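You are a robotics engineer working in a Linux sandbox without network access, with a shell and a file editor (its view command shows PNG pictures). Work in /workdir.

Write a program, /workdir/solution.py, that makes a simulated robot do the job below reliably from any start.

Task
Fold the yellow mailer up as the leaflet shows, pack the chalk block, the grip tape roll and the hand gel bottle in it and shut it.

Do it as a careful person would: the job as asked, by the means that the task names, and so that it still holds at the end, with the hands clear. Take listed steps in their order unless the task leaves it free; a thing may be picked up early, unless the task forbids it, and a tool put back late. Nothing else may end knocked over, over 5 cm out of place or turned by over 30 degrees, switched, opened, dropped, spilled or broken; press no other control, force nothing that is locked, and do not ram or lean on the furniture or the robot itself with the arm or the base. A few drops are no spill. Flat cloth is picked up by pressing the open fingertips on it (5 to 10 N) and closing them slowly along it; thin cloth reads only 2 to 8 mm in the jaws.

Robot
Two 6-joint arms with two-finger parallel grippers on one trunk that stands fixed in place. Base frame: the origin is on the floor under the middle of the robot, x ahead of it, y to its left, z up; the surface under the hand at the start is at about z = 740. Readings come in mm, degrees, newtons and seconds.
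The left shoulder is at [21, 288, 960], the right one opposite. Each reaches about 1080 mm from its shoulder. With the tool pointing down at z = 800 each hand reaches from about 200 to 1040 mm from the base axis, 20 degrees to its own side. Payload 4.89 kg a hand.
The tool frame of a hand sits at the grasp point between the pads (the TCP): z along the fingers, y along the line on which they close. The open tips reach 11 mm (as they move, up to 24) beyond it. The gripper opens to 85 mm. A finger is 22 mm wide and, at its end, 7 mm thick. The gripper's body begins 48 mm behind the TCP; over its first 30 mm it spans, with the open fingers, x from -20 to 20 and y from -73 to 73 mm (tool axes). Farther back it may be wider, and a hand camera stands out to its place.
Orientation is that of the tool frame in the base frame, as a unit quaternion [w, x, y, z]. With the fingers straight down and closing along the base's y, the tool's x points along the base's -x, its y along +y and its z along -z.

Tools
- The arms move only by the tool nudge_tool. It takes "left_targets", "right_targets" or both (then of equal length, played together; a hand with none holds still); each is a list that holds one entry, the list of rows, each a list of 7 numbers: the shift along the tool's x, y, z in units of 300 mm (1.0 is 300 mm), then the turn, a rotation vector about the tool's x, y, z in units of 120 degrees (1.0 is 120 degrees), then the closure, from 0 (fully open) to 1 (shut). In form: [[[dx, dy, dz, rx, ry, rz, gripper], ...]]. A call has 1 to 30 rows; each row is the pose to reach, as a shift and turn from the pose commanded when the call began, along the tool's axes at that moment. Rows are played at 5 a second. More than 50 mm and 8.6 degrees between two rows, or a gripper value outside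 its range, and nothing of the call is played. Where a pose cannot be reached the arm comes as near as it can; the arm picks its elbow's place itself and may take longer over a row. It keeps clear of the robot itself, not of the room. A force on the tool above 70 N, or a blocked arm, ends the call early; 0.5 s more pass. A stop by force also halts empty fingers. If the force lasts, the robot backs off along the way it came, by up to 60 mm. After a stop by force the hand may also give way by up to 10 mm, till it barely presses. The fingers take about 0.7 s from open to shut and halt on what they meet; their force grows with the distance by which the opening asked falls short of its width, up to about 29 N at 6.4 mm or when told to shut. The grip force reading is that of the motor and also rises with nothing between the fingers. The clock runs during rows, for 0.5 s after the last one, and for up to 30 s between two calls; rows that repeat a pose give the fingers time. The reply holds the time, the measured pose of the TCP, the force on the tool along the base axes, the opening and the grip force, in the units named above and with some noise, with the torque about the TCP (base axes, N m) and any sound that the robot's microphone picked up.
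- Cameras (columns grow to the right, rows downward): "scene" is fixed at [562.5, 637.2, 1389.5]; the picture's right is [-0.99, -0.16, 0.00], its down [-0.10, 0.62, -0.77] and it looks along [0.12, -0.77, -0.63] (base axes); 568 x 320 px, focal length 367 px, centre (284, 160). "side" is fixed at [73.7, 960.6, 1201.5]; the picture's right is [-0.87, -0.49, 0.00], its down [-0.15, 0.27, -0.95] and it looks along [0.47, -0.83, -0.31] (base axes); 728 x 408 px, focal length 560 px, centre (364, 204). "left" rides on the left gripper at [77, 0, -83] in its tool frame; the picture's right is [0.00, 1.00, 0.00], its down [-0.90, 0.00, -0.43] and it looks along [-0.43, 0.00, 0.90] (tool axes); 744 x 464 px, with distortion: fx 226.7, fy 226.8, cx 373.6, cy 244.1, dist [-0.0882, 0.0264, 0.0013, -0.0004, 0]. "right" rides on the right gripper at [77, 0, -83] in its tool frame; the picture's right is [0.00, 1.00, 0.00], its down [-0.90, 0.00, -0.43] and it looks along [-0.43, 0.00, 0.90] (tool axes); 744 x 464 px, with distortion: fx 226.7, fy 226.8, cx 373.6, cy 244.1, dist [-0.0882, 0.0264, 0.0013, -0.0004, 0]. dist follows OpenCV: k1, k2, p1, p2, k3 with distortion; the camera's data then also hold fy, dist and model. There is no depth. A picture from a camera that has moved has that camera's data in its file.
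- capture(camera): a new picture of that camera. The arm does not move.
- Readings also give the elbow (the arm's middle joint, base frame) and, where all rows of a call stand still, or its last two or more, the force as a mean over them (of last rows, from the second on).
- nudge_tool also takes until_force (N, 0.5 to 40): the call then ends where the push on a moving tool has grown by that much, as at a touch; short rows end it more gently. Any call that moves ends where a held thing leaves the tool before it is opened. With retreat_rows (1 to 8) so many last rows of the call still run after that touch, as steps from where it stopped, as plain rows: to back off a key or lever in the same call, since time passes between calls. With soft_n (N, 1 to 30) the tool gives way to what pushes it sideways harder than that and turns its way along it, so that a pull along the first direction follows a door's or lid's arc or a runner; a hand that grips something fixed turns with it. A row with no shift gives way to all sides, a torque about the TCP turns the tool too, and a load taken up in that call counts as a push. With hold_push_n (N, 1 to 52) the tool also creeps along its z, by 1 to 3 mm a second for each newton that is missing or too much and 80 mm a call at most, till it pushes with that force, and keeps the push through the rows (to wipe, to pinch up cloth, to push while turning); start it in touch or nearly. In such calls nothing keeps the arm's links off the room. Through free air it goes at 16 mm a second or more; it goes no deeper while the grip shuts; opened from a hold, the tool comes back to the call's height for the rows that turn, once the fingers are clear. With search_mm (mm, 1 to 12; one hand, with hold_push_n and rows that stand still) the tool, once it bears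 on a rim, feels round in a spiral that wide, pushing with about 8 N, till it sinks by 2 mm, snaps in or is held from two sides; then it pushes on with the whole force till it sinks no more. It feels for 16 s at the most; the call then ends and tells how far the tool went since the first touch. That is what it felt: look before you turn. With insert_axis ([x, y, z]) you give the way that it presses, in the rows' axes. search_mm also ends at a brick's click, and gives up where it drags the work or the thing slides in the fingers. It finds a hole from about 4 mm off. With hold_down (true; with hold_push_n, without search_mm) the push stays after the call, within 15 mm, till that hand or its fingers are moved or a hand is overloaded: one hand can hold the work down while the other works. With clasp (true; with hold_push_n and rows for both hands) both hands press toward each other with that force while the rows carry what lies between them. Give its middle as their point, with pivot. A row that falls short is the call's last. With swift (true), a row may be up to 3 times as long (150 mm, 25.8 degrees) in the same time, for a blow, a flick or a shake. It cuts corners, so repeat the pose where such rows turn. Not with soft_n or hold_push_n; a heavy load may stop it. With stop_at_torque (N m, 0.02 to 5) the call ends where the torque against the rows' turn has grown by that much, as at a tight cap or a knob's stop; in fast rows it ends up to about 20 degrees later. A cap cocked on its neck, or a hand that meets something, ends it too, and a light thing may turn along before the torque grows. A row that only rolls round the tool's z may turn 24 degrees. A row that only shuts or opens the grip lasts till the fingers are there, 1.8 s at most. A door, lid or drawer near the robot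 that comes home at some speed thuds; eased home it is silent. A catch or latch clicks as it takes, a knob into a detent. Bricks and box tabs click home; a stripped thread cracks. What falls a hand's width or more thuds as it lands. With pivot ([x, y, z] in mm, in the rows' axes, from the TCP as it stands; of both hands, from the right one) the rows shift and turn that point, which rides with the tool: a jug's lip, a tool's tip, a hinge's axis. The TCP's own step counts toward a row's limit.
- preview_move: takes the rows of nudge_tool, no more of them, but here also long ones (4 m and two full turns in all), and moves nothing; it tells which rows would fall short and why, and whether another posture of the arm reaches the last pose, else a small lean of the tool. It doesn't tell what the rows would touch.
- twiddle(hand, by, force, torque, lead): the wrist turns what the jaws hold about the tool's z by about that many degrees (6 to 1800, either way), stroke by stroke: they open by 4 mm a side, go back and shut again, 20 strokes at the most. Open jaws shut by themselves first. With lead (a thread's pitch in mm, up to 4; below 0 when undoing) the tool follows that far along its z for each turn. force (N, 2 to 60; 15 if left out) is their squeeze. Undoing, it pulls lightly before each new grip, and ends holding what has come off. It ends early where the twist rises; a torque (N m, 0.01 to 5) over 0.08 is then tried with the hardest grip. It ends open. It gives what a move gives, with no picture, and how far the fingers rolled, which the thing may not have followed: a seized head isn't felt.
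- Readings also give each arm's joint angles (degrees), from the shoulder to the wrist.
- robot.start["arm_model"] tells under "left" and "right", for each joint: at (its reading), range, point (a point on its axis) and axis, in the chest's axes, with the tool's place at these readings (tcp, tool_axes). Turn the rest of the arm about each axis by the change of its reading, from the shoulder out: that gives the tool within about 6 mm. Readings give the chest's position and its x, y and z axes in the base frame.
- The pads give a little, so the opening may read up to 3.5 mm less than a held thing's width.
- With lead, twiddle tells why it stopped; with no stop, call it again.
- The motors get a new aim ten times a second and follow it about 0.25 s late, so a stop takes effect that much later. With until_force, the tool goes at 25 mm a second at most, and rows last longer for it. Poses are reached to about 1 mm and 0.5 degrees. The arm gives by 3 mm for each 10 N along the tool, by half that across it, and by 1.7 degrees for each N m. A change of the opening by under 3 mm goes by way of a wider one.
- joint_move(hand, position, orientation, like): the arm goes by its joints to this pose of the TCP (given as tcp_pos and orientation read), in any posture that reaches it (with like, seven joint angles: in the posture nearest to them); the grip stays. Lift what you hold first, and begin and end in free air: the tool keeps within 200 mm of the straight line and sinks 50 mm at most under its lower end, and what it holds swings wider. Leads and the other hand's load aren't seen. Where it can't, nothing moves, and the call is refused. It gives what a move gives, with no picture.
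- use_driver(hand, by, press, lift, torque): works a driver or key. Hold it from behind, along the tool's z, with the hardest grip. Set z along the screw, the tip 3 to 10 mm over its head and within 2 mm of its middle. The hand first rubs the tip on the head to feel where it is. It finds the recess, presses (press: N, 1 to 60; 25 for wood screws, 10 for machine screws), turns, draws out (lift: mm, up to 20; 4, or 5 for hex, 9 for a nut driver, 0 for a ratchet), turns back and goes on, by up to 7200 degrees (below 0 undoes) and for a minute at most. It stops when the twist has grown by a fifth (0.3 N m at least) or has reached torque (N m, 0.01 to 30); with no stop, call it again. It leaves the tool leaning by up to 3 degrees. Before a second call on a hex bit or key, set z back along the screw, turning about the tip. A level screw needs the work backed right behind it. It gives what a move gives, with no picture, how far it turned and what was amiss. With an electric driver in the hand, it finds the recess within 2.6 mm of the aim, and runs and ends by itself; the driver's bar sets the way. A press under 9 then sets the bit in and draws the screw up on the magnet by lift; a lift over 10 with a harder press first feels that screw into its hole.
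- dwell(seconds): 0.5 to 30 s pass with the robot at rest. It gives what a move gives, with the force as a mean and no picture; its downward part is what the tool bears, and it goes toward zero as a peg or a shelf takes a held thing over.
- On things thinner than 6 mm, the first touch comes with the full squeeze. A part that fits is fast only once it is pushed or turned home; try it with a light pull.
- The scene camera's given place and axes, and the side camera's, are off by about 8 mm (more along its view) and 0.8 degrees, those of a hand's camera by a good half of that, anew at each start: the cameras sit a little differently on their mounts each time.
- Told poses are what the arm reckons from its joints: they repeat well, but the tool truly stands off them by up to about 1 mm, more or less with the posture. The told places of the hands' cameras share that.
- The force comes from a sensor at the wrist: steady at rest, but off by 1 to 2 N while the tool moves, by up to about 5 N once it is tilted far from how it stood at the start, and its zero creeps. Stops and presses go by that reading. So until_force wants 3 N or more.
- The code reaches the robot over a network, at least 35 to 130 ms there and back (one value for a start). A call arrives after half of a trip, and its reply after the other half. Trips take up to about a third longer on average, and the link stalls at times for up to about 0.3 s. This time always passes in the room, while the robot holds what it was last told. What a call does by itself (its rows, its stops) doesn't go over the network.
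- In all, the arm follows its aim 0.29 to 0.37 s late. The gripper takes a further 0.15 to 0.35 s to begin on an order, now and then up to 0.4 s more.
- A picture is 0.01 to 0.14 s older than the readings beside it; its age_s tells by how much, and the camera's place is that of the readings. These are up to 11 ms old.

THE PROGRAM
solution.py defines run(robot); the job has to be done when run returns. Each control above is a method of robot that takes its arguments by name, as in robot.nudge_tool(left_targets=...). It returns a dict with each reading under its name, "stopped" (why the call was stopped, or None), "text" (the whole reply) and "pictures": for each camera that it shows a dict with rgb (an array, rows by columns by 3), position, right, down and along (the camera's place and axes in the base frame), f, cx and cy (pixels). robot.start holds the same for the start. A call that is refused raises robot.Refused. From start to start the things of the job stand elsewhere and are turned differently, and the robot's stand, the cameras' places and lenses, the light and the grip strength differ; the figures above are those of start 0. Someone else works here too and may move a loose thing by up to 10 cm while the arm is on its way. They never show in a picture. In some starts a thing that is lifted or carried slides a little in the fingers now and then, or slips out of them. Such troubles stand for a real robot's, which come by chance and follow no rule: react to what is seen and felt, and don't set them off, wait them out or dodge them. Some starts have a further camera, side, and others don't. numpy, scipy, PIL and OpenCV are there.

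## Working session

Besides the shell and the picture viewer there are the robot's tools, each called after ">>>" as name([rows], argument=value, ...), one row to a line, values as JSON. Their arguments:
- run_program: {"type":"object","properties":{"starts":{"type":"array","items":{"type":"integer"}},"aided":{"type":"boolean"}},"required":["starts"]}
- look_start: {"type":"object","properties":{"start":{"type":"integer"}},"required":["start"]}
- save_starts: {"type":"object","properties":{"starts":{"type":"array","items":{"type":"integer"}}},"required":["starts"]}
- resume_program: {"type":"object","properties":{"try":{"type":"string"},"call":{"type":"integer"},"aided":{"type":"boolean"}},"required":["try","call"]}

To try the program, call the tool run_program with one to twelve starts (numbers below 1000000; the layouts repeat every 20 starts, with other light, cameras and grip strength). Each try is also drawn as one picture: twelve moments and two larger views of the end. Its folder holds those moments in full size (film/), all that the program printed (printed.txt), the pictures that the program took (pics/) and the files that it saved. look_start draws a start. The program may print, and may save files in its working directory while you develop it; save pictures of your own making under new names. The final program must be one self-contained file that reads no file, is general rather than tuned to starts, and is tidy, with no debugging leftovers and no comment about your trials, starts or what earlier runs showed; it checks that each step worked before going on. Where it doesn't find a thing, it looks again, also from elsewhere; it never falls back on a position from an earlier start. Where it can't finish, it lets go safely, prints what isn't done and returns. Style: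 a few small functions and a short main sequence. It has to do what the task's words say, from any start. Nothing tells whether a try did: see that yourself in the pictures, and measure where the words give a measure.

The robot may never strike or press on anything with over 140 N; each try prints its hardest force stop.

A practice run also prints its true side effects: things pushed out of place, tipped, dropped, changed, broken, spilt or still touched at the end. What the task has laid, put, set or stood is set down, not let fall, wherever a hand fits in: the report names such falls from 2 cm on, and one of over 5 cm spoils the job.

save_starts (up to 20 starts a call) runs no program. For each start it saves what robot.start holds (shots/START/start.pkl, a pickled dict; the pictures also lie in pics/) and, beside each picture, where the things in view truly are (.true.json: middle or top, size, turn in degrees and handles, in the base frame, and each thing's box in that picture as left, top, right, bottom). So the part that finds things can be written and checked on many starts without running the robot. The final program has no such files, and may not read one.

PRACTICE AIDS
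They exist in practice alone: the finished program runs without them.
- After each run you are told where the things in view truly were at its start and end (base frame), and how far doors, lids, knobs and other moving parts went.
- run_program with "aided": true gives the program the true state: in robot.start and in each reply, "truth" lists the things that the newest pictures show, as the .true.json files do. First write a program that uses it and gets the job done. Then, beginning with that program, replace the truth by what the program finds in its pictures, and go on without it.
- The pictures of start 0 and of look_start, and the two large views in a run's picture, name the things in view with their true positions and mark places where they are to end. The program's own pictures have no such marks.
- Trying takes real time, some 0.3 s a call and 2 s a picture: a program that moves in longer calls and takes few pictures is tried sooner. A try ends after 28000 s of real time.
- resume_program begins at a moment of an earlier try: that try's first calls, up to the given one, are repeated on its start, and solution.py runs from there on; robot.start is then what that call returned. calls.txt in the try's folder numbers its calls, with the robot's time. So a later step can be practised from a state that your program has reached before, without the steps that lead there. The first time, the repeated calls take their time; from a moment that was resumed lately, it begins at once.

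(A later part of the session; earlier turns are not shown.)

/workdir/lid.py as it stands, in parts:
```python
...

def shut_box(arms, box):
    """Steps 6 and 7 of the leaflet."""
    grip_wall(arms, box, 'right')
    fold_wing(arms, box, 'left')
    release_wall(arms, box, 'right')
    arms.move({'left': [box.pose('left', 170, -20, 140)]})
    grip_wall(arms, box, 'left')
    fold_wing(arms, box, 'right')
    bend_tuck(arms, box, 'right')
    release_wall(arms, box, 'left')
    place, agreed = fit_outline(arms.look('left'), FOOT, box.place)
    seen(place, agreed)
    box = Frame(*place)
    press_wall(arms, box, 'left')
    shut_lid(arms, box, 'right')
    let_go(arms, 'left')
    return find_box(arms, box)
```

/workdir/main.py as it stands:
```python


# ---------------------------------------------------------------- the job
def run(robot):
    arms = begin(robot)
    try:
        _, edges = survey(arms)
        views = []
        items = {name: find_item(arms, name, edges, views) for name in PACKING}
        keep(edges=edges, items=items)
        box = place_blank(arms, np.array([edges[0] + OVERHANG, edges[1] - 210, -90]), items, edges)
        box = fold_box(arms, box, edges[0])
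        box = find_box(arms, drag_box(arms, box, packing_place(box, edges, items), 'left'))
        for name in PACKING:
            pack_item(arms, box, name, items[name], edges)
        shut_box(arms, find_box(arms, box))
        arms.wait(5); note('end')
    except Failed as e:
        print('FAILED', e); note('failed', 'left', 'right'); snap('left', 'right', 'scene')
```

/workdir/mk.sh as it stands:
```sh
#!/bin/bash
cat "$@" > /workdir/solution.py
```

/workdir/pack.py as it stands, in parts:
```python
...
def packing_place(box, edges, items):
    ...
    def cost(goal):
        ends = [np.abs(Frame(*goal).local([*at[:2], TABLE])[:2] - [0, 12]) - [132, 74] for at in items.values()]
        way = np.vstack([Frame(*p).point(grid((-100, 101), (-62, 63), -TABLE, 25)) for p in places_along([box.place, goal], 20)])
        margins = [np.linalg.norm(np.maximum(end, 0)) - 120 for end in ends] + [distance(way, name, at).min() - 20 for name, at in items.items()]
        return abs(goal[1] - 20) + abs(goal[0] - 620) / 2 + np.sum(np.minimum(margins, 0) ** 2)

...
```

```bash
cd /workdir; python3 - <<'E'
s=open('lid.py').read()
a=s.index('def shut_box'); t=s[a:].replace("'right'","'R'").replace("'left'","'right'").replace("'R'","'left'")
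open('lid.py','w').write(s[:a]+t)
s=open('pack.py').read()
s=s.replace("abs(goal[0] - 620) / 2","abs(goal[0] - 560) / 2")
open('pack.py','w').write(s)
E
(timeout 550 python3 tmp/m3.py 10 17 > tmp/a.txt 2>&1 & timeout 550 python3 tmp/m3.py 5 0 > tmp/b.txt 2>&1; wait); cat tmp/a.txt tmp/b.txt | cut -c1-120 | grep -v "#[2-8][0-9] "; ./mk.sh $(cat parts.txt) dbg.py main.py
```

```text
== 10 (385, 447)
  left side at [405. -43. -90.] pack at [540 180 -90]
     after wing released #135 {'left near': ([349.0, 380.0, 1119.0], 151)}
  t 501 171
== 17 (585, 297)
  left side at [605.  87. -90.] pack at [665  20 -90]
  t 497 171
== 5 (535, 447)
  left side at [555. 155. -90.] pack at [615 160 -90]
  t 499 171
== 0 (385, 247)
  left side at [405. -43. -90.] pack at [560  20 -90]
  t 494 171
```

>>> run_program(starts=[18,0,10,17,5,8], aided=true)

```text
start 18: the program ran to its end; ended at 114 s after 58 calls; force stops 0; side effects: none; picture: runs/036_start18/film.png
truly, at the start (base frame, mm): yellow mailer middle [629.0, 56.0, 741.0], turned -95.0 degrees; chalk block middle [527.0, -310.0, 755.0], turned 124.0 degrees; yellow mailer inside top [633.0, 55.0, 743.0], turned -95.0 degrees; grip tape roll middle [633.0, -220.0, 752.0], turned -27.0 degrees; hand gel bottle middle [755.0, -178.0, 751.0], turned 43.0 degrees; yellow mailer front wall middle [544.0, 63.0, 741.0], turned to 0.0 degrees (shut 90.0, open 0.0); yellow mailer left front ear middle [555.0, 184.0, 741.0], turned to -0.0 degrees (shut 90.0, open 0.0); yellow mailer left outer wall middle [640.0, 181.0, 741.0], turned to -0.0 degrees (shut 90.0, open 0.0); yellow mailer left wall top middle [643.0, 212.0, 741.0], turned to 0.0 degrees (shut 90.0, open 0.0); yellow mailer left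 inner wall middle [646.0, 242.0, 741.0], turned to 0.0 degrees (shut 90.0, open 0.0); yellow mailer right front ear middle [534.0, -57.0, 741.0], turned to -0.0 degrees (shut 90.0, open 0.0); yellow mailer back wall middle [716.0, 48.0, 741.0], turned to -0.0 degrees (shut 90.0, open 0.0); yellow mailer left back ear middle [725.0, 169.0, 741.0], turned to 0.0 degrees (shut 90.0, open 0.0); vinyl hand weight middle [594.0, -490.0, 764.0], turned 0.0 degrees; yellow mailer right outer wall middle [619.0, -70.0, 741.0], turned to -0.0 degrees (shut 90.0, open 0.0); vinyl hand weight middle [506.0, -490.0, 761.0], turned 0.0 degrees
truly, at the end (base frame, mm): yellow mailer middle [450.0, 39.0, 742.0], turned -90.0 degrees; chalk block middle [527.0, -310.0, 755.0], turned 124.0 degrees; yellow mailer inside top [454.0, 39.0, 743.0], turned -90.0 degrees; grip tape roll middle [633.0, -220.0, 752.0], turned -27.0 degrees; hand gel bottle middle [755.0, -178.0, 751.0], turned 43.0 degrees; yellow mailer right lid wing middle [518.0, -69.0, 855.0], turned to 0.0 degrees (shut 90.0, open 0.0); yellow mailer left lid wing middle [519.0, 146.0, 855.0], turned to -0.0 degrees (shut 90.0, open 0.0); yellow mailer right inner wall middle [449.0, -149.0, 742.0], turned to -0.0 degrees (shut 90.0, open 0.0); yellow mailer right wall top middle [449.0, -118.0, 742.0], turned to 1.3 degrees (shut 90.0, open 0.0); yellow mailer left inner wall middle [450.0, 226.0, 742.0], turned to -0.0 degrees (shut 90.0, open 0.0); yellow mailer left wall top middle [450.0, 195.0, 742.0], turned to 0.0 degrees (shut 90.0, open 0.0); yellow mailer right back ear middle [513.0, -82.0, 767.0], turned to -5.2 degrees (shut 90.0, open 0.0); yellow mailer left back ear middle [514.0, 159.0, 767.0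], turned to -5.2 degrees (shut 90.0, open 0.0); yellow mailer right outer wall middle [449.0, -87.0, 742.0], turned to -0.0 degrees (shut 90.0, open 0.0); yellow mailer left outer wall middle [450.0, 165.0, 742.0], turned to 0.0 degrees (shut 90.0, open 0.0); yellow mailer right front ear middle [364.0, -82.0, 741.0], turned to 0.0 degrees (shut 90.0, open 0.0)
truly, parts that move: yellow mailer front wall turns from 90 (shut) to 0 (open) degrees: 0 at the start, -0.2 to 0 on the way, -0.1 at the end; yellow mailer left front ear turns from 90 (shut) to 0 (open) degrees: -0 at the start, -0 to -0 on the way, 0 at the end; yellow mailer left outer wall turns from 90 (shut) to 0 (open) degrees: -0 at the start, -0 to -0 on the way, 0 at the end; yellow mailer left wall top turns from 90 (shut) to 0 (open) degrees: 0 at the start, 0 to 0 on the way, 0 at the end; yellow mailer left inner wall turns from 90 (shut) to 0 (open) degrees: 0 at the start, 0 to 0 on the way, -0 at the end; yellow mailer right front ear turns from 90 (shut) to 0 (open) degrees: -0 at the start, -0 to -0 on the way, 0 at the end; yellow mailer back wall turns from 90 (shut) to 0 (open) degrees: -0 at the start, -0.4 to 143.6 on the way, 84.4 at the end; yellow mailer left back ear turns from 90 (shut) to 0 (open) degrees: 0 at the start, -17.2 to 0 on the way, -5.2 at the end

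start 0: the program ran to its end; ended at 174 s after 88 calls; force stops 0; side effects: none; picture: runs/036_start0/film.png
truly, at the start (base frame, mm): yellow mailer middle [641.0, -12.0, 741.0], turned 57.0 degrees; chalk block middle [600.0, -236.0, 755.0], turned -159.0 degrees; yellow mailer inside top [638.0, -10.0, 743.0], turned 57.0 degrees; grip tape roll middle [454.0, -252.0, 752.0], turned 126.0 degrees; hand gel bottle middle [739.0, -265.0, 751.0], turned 152.0 degrees; vinyl hand weight middle [456.0, -490.0, 761.0], turned 0.0 degrees; vinyl hand weight middle [544.0, -490.0, 764.0], turned 0.0 degrees; yellow mailer right lid wing middle [553.0, 172.0, 741.0], turned to 0.0 degrees (shut 90.0, open 0.0); yellow mailer lid middle [496.0, 81.0, 741.0], turned to -0.0 degrees (shut 90.0, open 0.0); yellow mailer right back ear middle [634.0, 136.0, 741.0], turned to 0.0 degrees (shut 90.0, open 0.0); yellow mailer back wall middle [568.0, 35.0, 741.0], turned to -0.0 degrees (shut 90.0, open 0.0); yellow mailer tuck flap middle [428.0, 124.0, 741.0], turned to -0.0 degrees (shut 90.0, open 0.0); vinyl hand weight middle [632.0, -490.0, 761.0], turned 0.0 degrees; yellow mailer right outer wall middle [709.0, 95.0, 741.0], turned to -0.0 degrees (shut 90.0, open 0.0); yellow mailer left lid wing middle [438.0, -9.0, 741.0], turned to 0.0 degrees (shut 90.0, open 0.0); yellow mailer right wall top middle [725.0, 121.0, 741.0], turned to 0.0 degrees (shut 90.0, open 0.0)
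truly, at the end (base frame, mm): yellow mailer middle [396.0, 31.0, 742.0], turned -89.0 degrees; chalk block middle [600.0, -236.0, 755.0], turned -159.0 degrees; yellow mailer inside top [400.0, 31.0, 743.0], turned -89.0 degrees; grip tape roll middle [454.0, -252.0, 752.0], turned 126.0 degrees; hand gel bottle middle [739.0, -265.0, 751.0], turned 152.0 degrees; yellow mailer right lid wing middle [466.0, -75.0, 855.0], turned to -0.5 degrees (shut 90.0, open 0.0); yellow mailer left lid wing middle [462.0, 139.0, 855.0], turned to -0.0 degrees (shut 90.0, open 0.0); yellow mailer right inner wall middle [399.0, -156.0, 742.0], turned to -0.0 degrees (shut 90.0, open 0.0); yellow mailer left inner wall middle [393.0, 218.0, 742.0], turned to -0.0 degrees (shut 90.0, open 0.0); yellow mailer right wall top middle [399.0, -126.0, 742.0], turned to 1.3 degrees (shut 90.0, open 0.0); yellow mailer left wall top middle [393.0, 188.0, 742.0], turned to 0.0 degrees (shut 90.0, open 0.0); yellow mailer right back ear middle [462.0, -89.0, 767.0], turned to -6.5 degrees (shut 90.0, open 0.0); yellow mailer left back ear middle [458.0, 153.0, 767.0], turned to -6.5 degrees (shut 90.0, open 0.0); yellow mailer right outer wall middle [398.0, -95.0, 742.0], turned to -0.0 degrees (shut 90.0, open 0.0); yellow mailer left outer wall middle [394.0, 157.0, 742.0], turned to 0.0 degrees (shut 90.0, open 0.0); yellow mailer left front ear middle [309.0, 150.0, 741.0], turned to 0.0 degrees (shut 90.0, open 0.0)
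truly, parts that move: yellow mailer right lid wing turns from 90 (shut) to 0 (open) degrees: 0 at the start, -0.5 to 0 on the way, -0.5 at the end; yellow mailer lid turns from 90 (shut) to 0 (open) degrees: -0 at the start, -0 to 11.9 on the way, 1.4 at the end; yellow mailer right back ear turns from 90 (shut) to 0 (open) degrees: 0 at the start, -18.4 to 0.1 on the way, -6.5 at the end; yellow mailer back wall turns from 90 (shut) to 0 (open) degrees: -0 at the start, -0.3 to 144.1 on the way, 84.7 at the end; yellow mailer tuck flap turns from 90 (shut) to 0 (open) degrees: -0 at the start, -0 to 0.5 on the way, 0.5 at the end; yellow mailer right outer wall turns from 90 (shut) to 0 (open) degrees: -0 at the start, -0.2 to 1.7 on the way, -0 at the end; yellow mailer left lid wing turns from 90 (shut) to 0 (open) degrees: 0 at the start, -0.1 to 0 on the way, -0 at the end; yellow mailer right wall top turns from 90 (shut) to 0 (open) degrees: 0 at the start, 0 to 1.6 on the way, 1.3 at the end

start 10: the program ran to its end; ended at 112 s after 54 calls; force stops 0; side effects: none; picture: runs/036_start10/film.png
truly, at the start (base frame, mm): yellow mailer middle [560.0, 189.0, 741.0], turned -112.0 degrees; chalk block middle [684.0, -58.0, 755.0], turned -162.0 degrees; yellow mailer inside top [564.0, 187.0, 743.0], turned -112.0 degrees; grip tape roll middle [811.0, -66.0, 752.0], turned -85.0 degrees; hand gel bottle middle [560.0, -152.0, 751.0], turned -52.0 degrees; vinyl hand weight middle [544.0, -290.0, 764.0], turned 0.0 degrees; yellow mailer left outer wall middle [607.0, 306.0, 741.0], turned to -0.0 degrees (shut 90.0, open 0.0); yellow mailer left wall top middle [618.0, 335.0, 741.0], turned to 0.0 degrees (shut 90.0,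 open 0.0); yellow mailer left inner wall middle [630.0, 363.0, 741.0], turned to 0.0 degrees (shut 90.0, open 0.0); vinyl hand weight middle [632.0, -290.0, 761.0], turned 0.0 degrees; vinyl hand weight middle [456.0, -290.0, 761.0], turned 0.0 degrees; yellow mailer left front ear middle [526.0, 333.0, 741.0], turned to -0.0 degrees (shut 90.0, open 0.0); yellow mailer left back ear middle [684.0, 270.0, 741.0], turned to 0.0 degrees (shut 90.0, open 0.0); yellow mailer right inner wall middle [491.0, 15.0, 741.0], turned to 0.0 degrees (shut 90.0, open 0.0); yellow mailer right wall top middle [502.0, 43.0, 741.0], turned to 0.0 degrees (shut 90.0, open 0.0); yellow mailer right back ear middle [595.0, 45.0, 741.0], turned to 0.0 degrees (shut 90.0, open 0.0)
truly, at the end (base frame, mm): yellow mailer middle [395.0, 234.0, 742.0], turned -89.0 degrees; chalk block middle [684.0, -58.0, 755.0], turned -162.0 degrees; yellow mailer inside top [399.0, 234.0, 743.0], turned -89.0 degrees; grip tape roll middle [811.0, -66.0, 752.0], turned -85.0 degrees; hand gel bottle middle [560.0, -152.0, 751.0], turned -52.0 degrees; yellow mailer left lid wing middle [466.0, 343.0, 854.0], turned to -0.0 degrees (shut 90.0, open 0.0); yellow mailer right lid wing middle [472.0, 129.0, 854.0], turned to -0.6 degrees (shut 90.0, open 0.0); yellow mailer left back ear middle [455.0, 357.0, 767.0], turned to -0.6 degrees (shut 90.0, open 0.0); yellow mailer right inner wall middle [400.0, 47.0, 742.0], turned to -0.0 degrees (shut 90.0, open 0.0); yellow mailer left inner wall middle [390.0, 421.0, 742.0], turned to -0.0 degrees (shut 90.0, open 0.0); yellow mailer right wall top middle [399.0, 77.0, 742.0], turned to 1.3 degrees (shut 90.0, open 0.0); yellow mailer left wall top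 middle [391.0, 391.0, 742.0], turned to -0.0 degrees (shut 90.0, open 0.0); yellow mailer right back ear middle [461.0, 115.0, 767.0], turned to -0.6 degrees (shut 90.0, open 0.0); yellow mailer right outer wall middle [398.0, 108.0, 742.0], turned to -0.0 degrees (shut 90.0, open 0.0); yellow mailer left outer wall middle [392.0, 360.0, 742.0], turned to 0.0 degrees (shut 90.0, open 0.0); yellow mailer right front ear middle [313.0, 111.0, 741.0], turned to 0.0 degrees (shut 90.0, open 0.0)
truly, parts that move: yellow mailer left outer wall turns from 90 (shut) to 0 (open) degrees: -0 at the start, -0 to -0 on the way, 0 at the end; yellow mailer left wall top turns from 90 (shut) to 0 (open) degrees: 0 at the start, 0 to 0 on the way, -0 at the end; yellow mailer left inner wall turns from 90 (shut) to 0 (open) degrees: 0 at the start, 0 to 0 on the way, -0 at the end; yellow mailer left front ear turns from 90 (shut) to 0 (open) degrees: -0 at the start, -0 to -0 on the way, 0 at the end; yellow mailer left back ear turns from 90 (shut) to 0 (open) degrees: 0 at the start, -9.4 to 0 on the way, -0.6 at the end; yellow mailer right inner wall turns from 90 (shut) to 0 (open) degrees: 0 at the start, 0 to 0 on the way, -0 at the end; yellow mailer right wall top turns from 90 (shut) to 0 (open) degrees: 0 at the start, 0 to 1.4 on the way, 1.3 at the end; yellow mailer right back ear turns from 90 (shut) to 0 (open) degrees: 0 at the start, -9.4 to 0 on the way, -0.6 at the end

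start 17: the program ran to its end; ended at 111 s after 54 calls; force stops 0; side effects: none; picture: runs/036_start17/film.png
truly, at the start (base frame, mm): yellow mailer middle [732.0, 28.0, 741.0], turned -78.0 degrees; chalk block middle [670.0, -273.0, 755.0], turned -99.0 degrees; yellow mailer inside top [736.0, 28.0, 743.0], turned -78.0 degrees; grip tape roll middle [1002.0, -115.0, 752.0], turned 145.0 degrees; hand gel bottle middle [855.0, -244.0, 751.0], turned -176.0 degrees; yellow mailer left front ear middle [624.0, 129.0, 741.0], turned to -0.0 degrees (shut 90.0, open 0.0); yellow mailer left outer wall middle [706.0, 151.0, 741.0], turned to -0.0 degrees (shut 90.0, open 0.0); yellow mailer left wall top middle [700.0, 181.0, 741.0], turned to 0.0 degrees (shut 90.0, open 0.0); yellow mailer left inner wall middle [693.0, 211.0, 741.0], turned to 0.0 degrees (shut 90.0, open 0.0); yellow mailer front wall middle [647.0, 10.0, 741.0], turned to 0.0 degrees (shut 90.0, open 0.0); yellow mailer left back ear middle [790.0, 164.0, 741.0], turned to 0.0 degrees (shut 90.0, open 0.0); vinyl hand weight middle [656.0, -440.0, 761.0], turned 0.0 degrees; yellow mailer back wall middle [817.0, 45.0, 741.0], turned to -0.0 degrees (shut 90.0, open 0.0); vinyl hand weight middle [744.0, -440.0, 764.0], turned 0.0 degrees; yellow mailer left lid wing middle [879.0, 168.0, 741.0], turned to 0.0 degrees (shut 90.0, open 0.0); yellow mailer right front ear middle [673.0, -108.0, 741.0], turned to -0.0 degrees (shut 90.0, open 0.0)
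truly, at the end (base frame, mm): yellow mailer middle [600.0, 84.0, 742.0], turned -89.0 degrees; chalk block middle [670.0, -273.0, 755.0], turned -99.0 degrees; yellow mailer inside top [604.0, 84.0, 743.0], turned -89.0 degrees; grip tape roll middle [1002.0, -115.0, 752.0], turned 145.0 degrees; hand gel bottle middle [855.0, -244.0, 751.0], turned -176.0 degrees; yellow mailer left lid wing middle [669.0, 192.0, 855.0], turned to 0.0 degrees (shut 90.0, open 0.0); yellow mailer right lid wing middle [672.0, -22.0, 855.0], turned to -0.0 degrees (shut 90.0, open 0.0); yellow mailer left inner wall middle [597.0, 271.0, 742.0], turned to -0.0 degrees (shut 90.0, open 0.0); yellow mailer right inner wall middle [602.0, -103.0, 742.0], turned to 0.0 degrees (shut 90.0, open 0.0); yellow mailer left wall top middle [598.0, 241.0, 742.0], turned to 0.0 degrees (shut 90.0, open 0.0); yellow mailer right wall top middle [602.0, -73.0, 742.0], turned to 1.2 degrees (shut 90.0, open 0.0); yellow mailer left back ear middle [660.0, 206.0, 768.0], turned to -0.5 degrees (shut 90.0, open 0.0); yellow mailer right back ear middle [663.0, -36.0, 768.0], turned to -0.5 degrees (shut 90.0, open 0.0); yellow mailer right outer wall middle [601.0, -42.0, 742.0], turned to -0.0 degrees (shut 90.0, open 0.0); yellow mailer left outer wall middle [598.0, 210.0, 742.0], turned to 0.0 degrees (shut 90.0, open 0.0); yellow mailer right front ear middle [516.0, -38.0, 741.0], turned to -0.0 degrees (shut 90.0, open 0.0)
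truly, parts that move: yellow mailer left front ear turns from 90 (shut) to 0 (open) degrees: -0 at the start, -0 to -0 on the way, 0 at the end; yellow mailer left outer wall turns from 90 (shut) to 0 (open) degrees: -0 at the start, -0 to -0 on the way, 0 at the end; yellow mailer left wall top turns from 90 (shut) to 0 (open) degrees: 0 at the start, 0 to 0 on the way, 0 at the end; yellow mailer left inner wall turns from 90 (shut) to 0 (open) degrees: 0 at the start, 0 to 0 on the way, -0 at the end; yellow mailer front wall turns from 90 (shut) to 0 (open) degrees: 0 at the start, -0.1 to 0 on the way, -0.1 at the end; yellow mailer left back ear turns from 90 (shut) to 0 (open) degrees: 0 at the start, -13.7 to 0 on the way, -0.5 at the end; yellow mailer back wall turns from 90 (shut) to 0 (open) degrees: -0 at the start, -0.4 to 142.5 on the way, 83.5 at the end; yellow mailer left lid wing turns from 90 (shut) to 0 (open) degrees: 0 at the start, 0 to 0 on the way, 0 at the end

start 5: the program ran to its end; ended at 92 s after 77 calls; force stops 0; side effects: none; picture: runs/036_start5/film.png
truly, at the start (base frame, mm): yellow mailer middle [736.0, 240.0, 741.0], turned -84.0 degrees; chalk block middle [644.0, -88.0, 755.0], turned -65.0 degrees; yellow mailer inside top [740.0, 240.0, 743.0], turned -84.0 degrees; grip tape roll middle [768.0, -119.0, 752.0], turned -16.0 degrees; hand gel bottle middle [888.0, 3.0, 751.0], turned -40.0 degrees; vinyl hand weight middle [694.0, -290.0, 764.0], turned 0.0 degrees; vinyl hand weight middle [606.0, -290.0, 761.0], turned 0.0 degrees; vinyl hand weight middle [782.0, -290.0, 761.0], turned 0.0 degrees; thumb nut middle [650.0, -404.0, 749.0], turned -90.0 degrees; thumb nut middle [738.0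, -404.0, 749.0], turned -90.0 degrees; vinyl hand weight middle [870.0, -290.0, 764.0], turned 0.0 degrees; yellow mailer left front ear middle [639.0, 352.0, 741.0], turned to -0.0 degrees (shut 90.0, open 0.0); yellow mailer left outer wall middle [724.0, 365.0, 741.0], turned to -0.0 degrees (shut 90.0, open 0.0); yellow mailer left wall top middle [721.0, 396.0, 741.0], turned to 0.0 degrees (shut 90.0, open 0.0); yellow mailer front wall middle [650.0, 232.0, 741.0], turned to 0.0 degrees (shut 90.0, open 0.0); yellow mailer left inner wall middle [718.0, 426.0, 741.0], turned to 0.0 degrees (shut 90.0, open 0.0)
truly, at the end (base frame, mm): yellow mailer middle [553.0, 233.0, 742.0], turned -89.0 degrees; chalk block middle [644.0, -88.0, 755.0], turned -65.0 degrees; yellow mailer inside top [557.0, 233.0, 743.0], turned -89.0 degrees; grip tape roll middle [768.0, -119.0, 752.0], turned -16.0 degrees; hand gel bottle middle [888.0, 3.0, 751.0], turned -40.0 degrees; yellow mailer right back ear middle [642.0, 114.0, 742.0], turned to -0.0 degrees (shut 90.0, open 0.0); yellow mailer left back ear middle [635.0, 356.0, 742.0], turned to 0.0 degrees (shut 90.0, open 0.0); yellow mailer right wall top middle [557.0, 76.0, 742.0], turned to 0.0 degrees (shut 90.0, open 0.0); yellow mailer right outer wall middle [557.0, 107.0, 742.0], turned to 0.0 degrees (shut 90.0, open 0.0); yellow mailer left wall top middle [549.0, 390.0, 742.0], turned to 0.0 degrees (shut 90.0, open 0.0); yellow mailer right inner wall middle [558.0, 46.0, 742.0], turned to 0.0 degrees (shut 90.0, open 0.0); yellow mailer left outer wall middle [550.0, 359.0, 742.0], turned to 0.0 degrees (shut 90.0, open 0.0); yellow mailer left inner wall middle [549.0, 420.0, 742.0], turned to -0.0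 degrees (shut 90.0, open 0.0); yellow mailer left lid wing middle [723.0, 344.0, 742.0], turned to 0.1 degrees (shut 90.0, open 0.0); yellow mailer right lid wing middle [729.0, 130.0, 742.0], turned to -0.0 degrees (shut 90.0, open 0.0); yellow mailer right front ear middle [471.0, 110.0, 741.0], turned to 0.0 degrees (shut 90.0, open 0.0)
truly, parts that move: yellow mailer left front ear turns from 90 (shut) to 0 (open) degrees: -0 at the start, -0 to -0 on the way, 0 at the end; yellow mailer left outer wall turns from 90 (shut) to 0 (open) degrees: -0 at the start, -0 to -0 on the way, 0 at the end; yellow mailer left wall top turns from 90 (shut) to 0 (open) degrees: 0 at the start, 0 to 0 on the way, 0 at the end; yellow mailer front wall turns from 90 (shut) to 0 (open) degrees: 0 at the start, 0 to 0 on the way, 0 at the end; yellow mailer left inner wall turns from 90 (shut) to 0 (open) degrees: 0 at the start, 0 to 0 on the way, -0 at the end; yellow mailer left back ear turns from 90 (shut) to 0 (open) degrees: 0 at the start, 0 to 0 on the way, 0 at the end; yellow mailer right outer wall turns from 90 (shut) to 0 (open) degrees: -0 at the start, -0 to -0 on the way, 0 at the end; yellow mailer right wall top turns from 90 (shut) to 0 (open) degrees: 0 at the start, 0 to 0 on the way, 0 at the end

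start 8: the program ran to its end; ended at 108 s after 53 calls; force stops 0; side effects: none; picture: runs/036_start8/film.png
truly, at the start (base frame, mm): yellow mailer middle [533.0, 141.0, 741.0], turned -99.0 degrees; chalk block middle [615.0, -193.0, 755.0], turned -151.0 degrees; yellow mailer inside top [537.0, 140.0, 743.0], turned -99.0 degrees; grip tape roll middle [647.0, -72.0, 752.0], turned -41.0 degrees; hand gel bottle middle [784.0, -107.0, 751.0], turned -82.0 degrees; vinyl hand weight middle [594.0, -340.0, 764.0], turned 0.0 degrees; vinyl hand weight middle [506.0, -340.0, 761.0], turned 0.0 degrees; yellow mailer left back ear middle [637.0, 246.0, 741.0], turned to 0.0 degrees (shut 90.0, open 0.0); yellow mailer left outer wall middle [553.0, 265.0, 741.0], turned to -0.0 degrees (shut 90.0, open 0.0); yellow mailer back wall middle [619.0, 127.0, 741.0], turned to -0.0 degrees (shut 90.0, open 0.0); vinyl hand weight middle [682.0, -340.0, 761.0], turned 0.0 degrees; yellow mailer left wall top middle [558.0, 296.0, 741.0], turned to 0.0 degrees (shut 90.0, open 0.0); yellow mailer left lid wing middle [721.0, 219.0, 741.0], turned to 0.0 degrees (shut 90.0, open 0.0); yellow mailer left inner wall middle [563.0, 326.0, 741.0], turned to 0.0 degrees (shut 90.0, open 0.0); yellow mailer lid middle [702.0, 113.0, 741.0], turned to -0.0 degrees (shut 90.0, open 0.0); yellow mailer left front ear middle [469.0, 274.0, 741.0], turned to -0.0 degrees (shut 90.0, open 0.0)
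truly, at the end (base frame, mm): yellow mailer middle [440.0, 186.0, 742.0], turned -88.0 degrees; chalk block middle [615.0, -193.0, 755.0], turned -151.0 degrees; yellow mailer inside top [444.0, 186.0, 743.0], turned -88.0 degrees; grip tape roll middle [647.0, -72.0, 752.0], turned -41.0 degrees; hand gel bottle middle [784.0, -107.0, 751.0], turned -82.0 degrees; yellow mailer left lid wing middle [512.0, 296.0, 854.0], turned to 0.0 degrees (shut 90.0, open 0.0); yellow mailer right lid wing middle [519.0, 82.0, 854.0], turned to -0.7 degrees (shut 90.0, open 0.0); yellow mailer left back ear middle [499.0, 309.0, 767.0], turned to -0.7 degrees (shut 90.0, open 0.0); yellow mailer left inner wall middle [434.0, 373.0, 742.0], turned to -0.0 degrees (shut 90.0, open 0.0); yellow mailer right inner wall middle [447.0, -1.0, 742.0], turned to -0.0 degrees (shut 90.0, open 0.0); yellow mailer right wall top middle [446.0, 29.0, 742.0], turned to 1.3 degrees (shut 90.0, open 0.0); yellow mailer left wall top middle [435.0, 343.0, 742.0], turned to -0.0 degrees (shut 90.0, open 0.0); yellow mailer right back ear middle [508.0, 67.0, 767.0], turned to -0.7 degrees (shut 90.0, open 0.0); yellow mailer right outer wall middle [444.0, 60.0, 742.0], turned to -0.0 degrees (shut 90.0, open 0.0); yellow mailer left outer wall middle [436.0, 312.0, 742.0], turned to 0.0 degrees (shut 90.0, open 0.0); yellow mailer right front ear middle [359.0, 62.0, 742.0], turned to 0.0 degrees (shut 90.0, open 0.0)
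truly, parts that move: yellow mailer left back ear turns from 90 (shut) to 0 (open) degrees: 0 at the start, -7.3 to 0 on the way, -0.7 at the end; yellow mailer left outer wall turns from 90 (shut) to 0 (open) degrees: -0 at the start, -0 to -0 on the way, 0 at the end; yellow mailer back wall turns from 90 (shut) to 0 (open) degrees: -0 at the start, -0.3 to 139.5 on the way, 81.1 at the end; yellow mailer left wall top turns from 90 (shut) to 0 (open) degrees: 0 at the start, 0 to 0 on the way, -0 at the end; yellow mailer left lid wing turns from 90 (shut) to 0 (open) degrees: 0 at the start, 0 to 0 on the way, 0 at the end; yellow mailer left inner wall turns from 90 (shut) to 0 (open) degrees: 0 at the start, 0 to 0 on the way, -0 at the end; yellow mailer lid turns from 90 (shut) to 0 (open) degrees: -0 at the start, -0 to 12.1 on the way, 1.3 at the end; yellow mailer left front ear turns from 90 (shut) to 0 (open) degrees: -0 at the start, -0 to -0 on the way, 0 at the end
```

```bash
cd /workdir; for d in $(ls -d runs/036*); do echo $d; tail -5 $d/log.txt | cut -c1-330; done
```

```text
runs/036_start0
#77 back 154 t146 | r [145   2   3] d[-0.6  2.1  9.8] F[ 0.3  2.2 28. ] g0 | l [ 0 24 32] d[-0.3  3.   4.6] F[-2.2  5.6 11.7] g0 | bwall=141 lbear=-8 lid=1 rbear=-8 rwtop=2 [397.0, 31.0, 741.0] -89.0
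#82 back done t171 | bwall=85 lid=1 rbear=-6 rwtop=1 [396.0, 31.0, 742.0] -89.0
#85 seen [395.2  31.  -89.2] 192 [-0.8 -0.  -0.2]
FAILED the back wall did not stay up
#85 failed t173 | l [-167  -11  125] d[0.  0.2 0.1] F[-1.8 -1.5 -0.5] g0 | r [163  -7 125] d[ 0.4 -0.1  0.2] F[ 0.2  0.5 -0.1] g0 | lbear=-6 rbear=-6 rwtop=1 [396.0, 31.0, 742.0] -89.0
runs/036_start10
#43 back 154 t86 | r [144   2   3] d[-1.8  2.3 10.1] F[-0.6  0.6 23.4] g0 | l [ 0 22 31] d[-0.1  1.7  3.4] F[ 1.6  3.9 10.3] g0 | bwall=139 lbear=-5 lid=1 rbear=-5 rwtop=1 [398.0, 235.0, 741.0] -89.0
#48 back done t110 | bwall=82 lid=1 rwtop=1 tflap=1 [395.0, 234.0, 742.0] -89.0
#51 seen [395.1 233.8 -88.7] 186 [ 0.1 -0.2  0.3]
FAILED the back wall did not stay up
#51 failed t112 | l [-168    1  125] d[-0.2  0.3  0. ] F[-0.7  0.2  0.1] g0 | r [162  -8 125] d[-0.1  0.5 -0.1] F[ 0.3 -0.6 -0.5] g0 | rwtop=1 [395.0, 234.0, 742.0] -89.0
runs/036_start17
#43 back 154 t84 | r [145   2   3] d[-1.1  2.2 10.2] F[-0.8  1.3 19.7] g0 | l [ 0 23 33] d[-0.1  2.4  4.7] F[-0.3  5.2 12.2] g0 | bwall=140 lbear=-7 lid=1 rbear=-7 rwtop=1 [602.0, 85.0, 741.0] -90.0
#48 back done t108 | bwall=84 lid=1 rwtop=1 [600.0, 84.0, 742.0] -89.0
#51 seen [599.1  84.4 -88.7] 179 [-0.9  0.4  0.3]
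FAILED the back wall did not stay up
#51 failed t110 | l [-166   -5  125] d[0.1 0.1 0.2] F[-0.4  0.2 -0.2] g0 | r [164 -10 125] d[ 0.1 -0.   0.4] F[ 0.7 -0.5 -0.6] g0 | rwtop=1 [600.0, 84.0, 742.0] -89.0
runs/036_start18
#47 back 154 t88 | r [145   2   4] d[-0.1  2.2 10.5] F[-2.3  0.9 25.8] g0 | l [-1 23 32] d[-0.8  2.7  4.4] F[ 1.2  6.2 13.5] g0 | bwall=141 lbear=-8 lid=1 rbear=-8 rwtop=2 [451.0, 39.0, 741.0] -90.0
#52 back done t112 | bwall=84 lid=1 rbear=-5 rwtop=1 [450.0, 39.0, 742.0] -90.0
#55 seen [449.7  39.8 -89.8] 174 [-0.3  0.8  0.2]
FAILED the back wall did not stay up
#55 failed t113 | l [-166   -8  125] d[-0.7 -0.2  0. ] F[ 1.3 -0.6  2. ] g0 | r [165  -8 125] d[ 0.5 -0.2  0.4] F[-0.3 -0.3 -1.5] g0 | lbear=-5 rbear=-5 rwtop=1 [450.0, 39.0, 742.0] -90.0
runs/036_start5
route [[553. 233. -88.]
 [555. 239. -90.]] {'hand gel bottle': np.float64(123.0), 'chalk block': np.float64(79.0), 'grip tape roll': np.float64(187.0)}
at the notches [ 0.5 -0.3  0. ] 136
FAILED the flat mailer could not be slid to the edge of the table
#74 failed t91 | l [-155   57  170] d[-0.4 -0.1  0.1] F[-0.3 -0.9  0.3] g0 | r [146  48 170] d[ 0.4 -0.3  0.1] F[ 0.1 -0.5  0.6] g0 |  [553.0, 233.0, 742.0] -89.0
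runs/036_start8
#42 back 154 t82 | r [145   2   3] d[-0.8  2.1 10.1] F[-1.3  1.2 22.8] g0 | l [ 0 22 31] d[-0.1  1.7  3.3] F[2.6 2.6 9.5] g0 | bwall=138 lbear=-4 lid=1 rbear=-4 rlwing=-1 rwtop=1 [444.0, 187.0, 741.0] -89.0
#47 back done t106 | bwall=81 lid=1 rbear=-1 rlwing=-1 rwtop=1 tflap=1 [440.0, 186.0, 742.0] -88.0
#50 seen [440.  186.9 -88.3] 176 [-0.   0.9 -0.3]
FAILED the back wall did not stay up
#50 failed t108 | l [-168    5  125] d[-0.4  0.5 -0.3] F[ 1.2 -1.3  0.2] g0 | r [162  -8 125] d[ 0.2 -0.2  0.1] F[-0.3  0.7 -0.1] g0 | lbear=-1 rbear=-1 rlwing=-1 rwtop=1 [440.0, 186.0, 742.0] -88.0
```

```bash
cd /workdir && cat parts.txt && wc -l $(cat parts.txt) dbg.py main.py && cat arms.py
```

```text
arms.py see.py place.py fold.py sides.py pack.py lid.py
  165 arms.py
  187 see.py
  143 place.py
  150 fold.py
  113 sides.py
   90 pack.py
  127 lid.py
   53 dbg.py
   19 main.py
 1047 total
import re

import cv2
import numpy as np
from scipy.optimize import least_squares
from scipy.spatial.transform import Rotation

HANDS = ('left', 'right')
SIDE = {'left': -1, 'right': 1}
OTHER = {'left': 'right', 'right': 'left'}
TABLE = 740.0
DOWN = np.diag([-1.0, 1.0, -1.0])


class Failed(Exception):
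    """A step did not work and cannot be put right."""


def sind(a):
    return np.sin(np.radians(a))


def cosd(a):
    return np.cos(np.radians(a))


def unit(v):
    return np.asarray(v, float) / max(np.linalg.norm(v), 1e-9)


def turn(x=0.0, y=0.0, z=0.0):
    return Rotation.from_rotvec(np.radians([x, y, z])).as_matrix()


def wrap(angle, period=360.0):
    return (angle + period / 2) % period - period / 2


# ---------------------------------------------------------------- arms
# A hand pose is [x, y, z, lean about x, lean about y, roll, gap]: the point between the ends of the
# fingers, the turn from "fingers down, camera toward the robot", and the opening, in the base frame.

def axes(pose):
    return turn(pose[3], pose[4]) @ turn(z=pose[5]) @ DOWN


def finger_length(gap):
    """How far the finger ends stand beyond the TCP."""
    return np.sqrt(57.5 ** 2 - (gap / 2 - 5.5) ** 2) - 33.4


def tcp(pose):
    return pose[:3] - finger_length(pose[6]) * axes(pose)[:, 2]


def resting(pose):
    """The pose raised so that the lowest corner of the fingers has its height."""
    slope = np.abs(axes(pose)[2])
    return shifted(pose, z=11 * slope[0] + (pose[6] / 2 + 7) * slope[1])


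def shifted(pose, x=0.0, y=0.0, z=0.0):
    return pose + [x, y, z, 0, 0, 0, 0]


def lifted(pose, height):
    """The pose at least that high over the table."""
    return shifted(pose, z=max(0.0, TABLE + height - pose[2]))


def opened(pose, gap):
    return np.r_[pose[:6], gap]


def steps(start, waypoints, mm):
    """Rows through the waypoints, short enough for nudge_tool."""
    rows = []
    for goal in waypoints:
        change = goal - start
        n = int(np.ceil(max(np.linalg.norm(change[:3]) / mm, np.linalg.norm(change[3:6]) / 7.5, 1)))
        rows += [start + change * k / n for k in range(1, n + 1)]
        start = goal
    return rows


class Arms:
    """Plays paths of hand poses and keeps track of the poses last commanded."""

    def __init__(self, robot):
        self.robot, self.reply, self.heard = robot, robot.start, ''
        self.pose = {hand: self.measured(hand) for hand in HANDS}
        self.camera = {hand: dict(mount=np.zeros(6), table=np.full(3, 128.0)) for hand in HANDS}

    def look(self, *hands):
        return [View(self.robot.capture(camera=hand)['pictures'][hand], self.camera[hand]) for hand in hands]

    def measured(self, hand):
        w, x, y, z = self.reply[hand + '_orientation']
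        frame = Rotation.from_quat([x, y, z, w]).as_matrix()
        up = -frame[:, 2]
        lean = unit(np.cross([0, 0, 1], up)) * np.degrees(np.arccos(np.clip(up[2], -1, 1)))
        flat = turn(*lean).T @ frame @ DOWN
        gap = np.clip(self.reply[hand + '_grip_width'], 0, 85)
        end = np.array(self.reply[hand + '_tcp_pos']) - finger_length(gap) * up
        return np.r_[end, lean[:2], np.degrees(np.arctan2(flat[1, 0], flat[0, 0])), gap]

    def force(self, hand):
        return np.array(self.reply.get(hand + '_mean force', self.reply[hand + '_wrist_force']))

    def play(self, paths, **options):
        """Plays up to 30 rows for one or both hands; tells whether all of them were reached."""
        targets = {}
        for hand, rows in paths.items():
            origin, frame = tcp(self.pose[hand]), axes(self.pose[hand])
            targets[hand + '_targets'] = [[
                np.r_[frame.T @ (tcp(p) - origin) / 300,
                      np.degrees(Rotation.from_matrix(frame.T @ axes(p)).as_rotvec()) / 120,
                      np.clip(1 - p[6] / 85, 0, 1)].tolist() for p in rows]]
            self.pose[hand] = rows[-1]
        self.reply = self.robot.nudge_tool(**targets, **options)
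        self.heard += ''.join(re.findall(r'heard: .*', self.reply['text']))
        astray = [hand for hand in paths if self.reply['stopped'] or hand + ' hand out of reach' in self.reply['text']]
        for hand in astray:
            self.pose[hand] = opened(self.measured(hand), self.pose[hand][6])
        return not astray

    def move(self, paths, mm=40, still=0):
        """Takes the hands through their waypoints at `mm` a row, then rests for `still` rows."""
        rows = {hand: steps(self.pose[hand], list(path) + [path[-1]] * still, mm) for hand, path in paths.items()}
        while any(rows.values()):
            done = min(30, max(map(len, rows.values())))
            if not self.play({hand: (r + r[-1:] * done)[:done] for hand, r in rows.items() if r}):
                reason = self.reply['stopped'] or 'a pose is out of reach'
                if 'left the tool' not in reason:
                    raise Failed(reason)
                done = int(re.search(r'row (\d+)', reason).group(1)) - 1
                rows = {hand: r and r[:done] + steps(self.pose[hand], r[done:] or r[-1:], mm) for hand, r in rows.items()}
            rows = {hand: r[done:] for hand, r in rows.items()}

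    def touch(self, hand, path, force):
        """Follows the path slowly till the hand meets something; tells whether it did."""
        return not self.play({hand: steps(self.pose[hand], path, 5)[:30]}, until_force=force)

    def wait(self, seconds):
        self.reply = self.robot.dwell(seconds=seconds)


class Frame:
    """The mailer's own axes: X along it, Y toward the lid, origin under the middle of its bottom."""

    def __init__(self, x, y, yaw):
        self.place, self.origin, self.yaw, self.axes = np.array([x, y, yaw]), np.array([x, y, TABLE]), yaw, turn(z=yaw)

    def point(self, p):
        return self.origin + np.asarray(p, float) @ self.axes.T

    def local(self, p):
        return (np.asarray(p, float) - self.origin) @ self.axes

    def pose(self, hand, x, y, z, out=0.0, back=0.0, roll=0.0, gap=0.0):
        """A hand pose; x, the lean `out` and the roll count toward the hand's own side."""
        s = SIDE[hand]
        lean = self.axes @ [-back, s * out, 0]
        return np.r_[self.point([s * x, y, z]), lean[:2], wrap(self.yaw + 90) + s * roll, gap]
```

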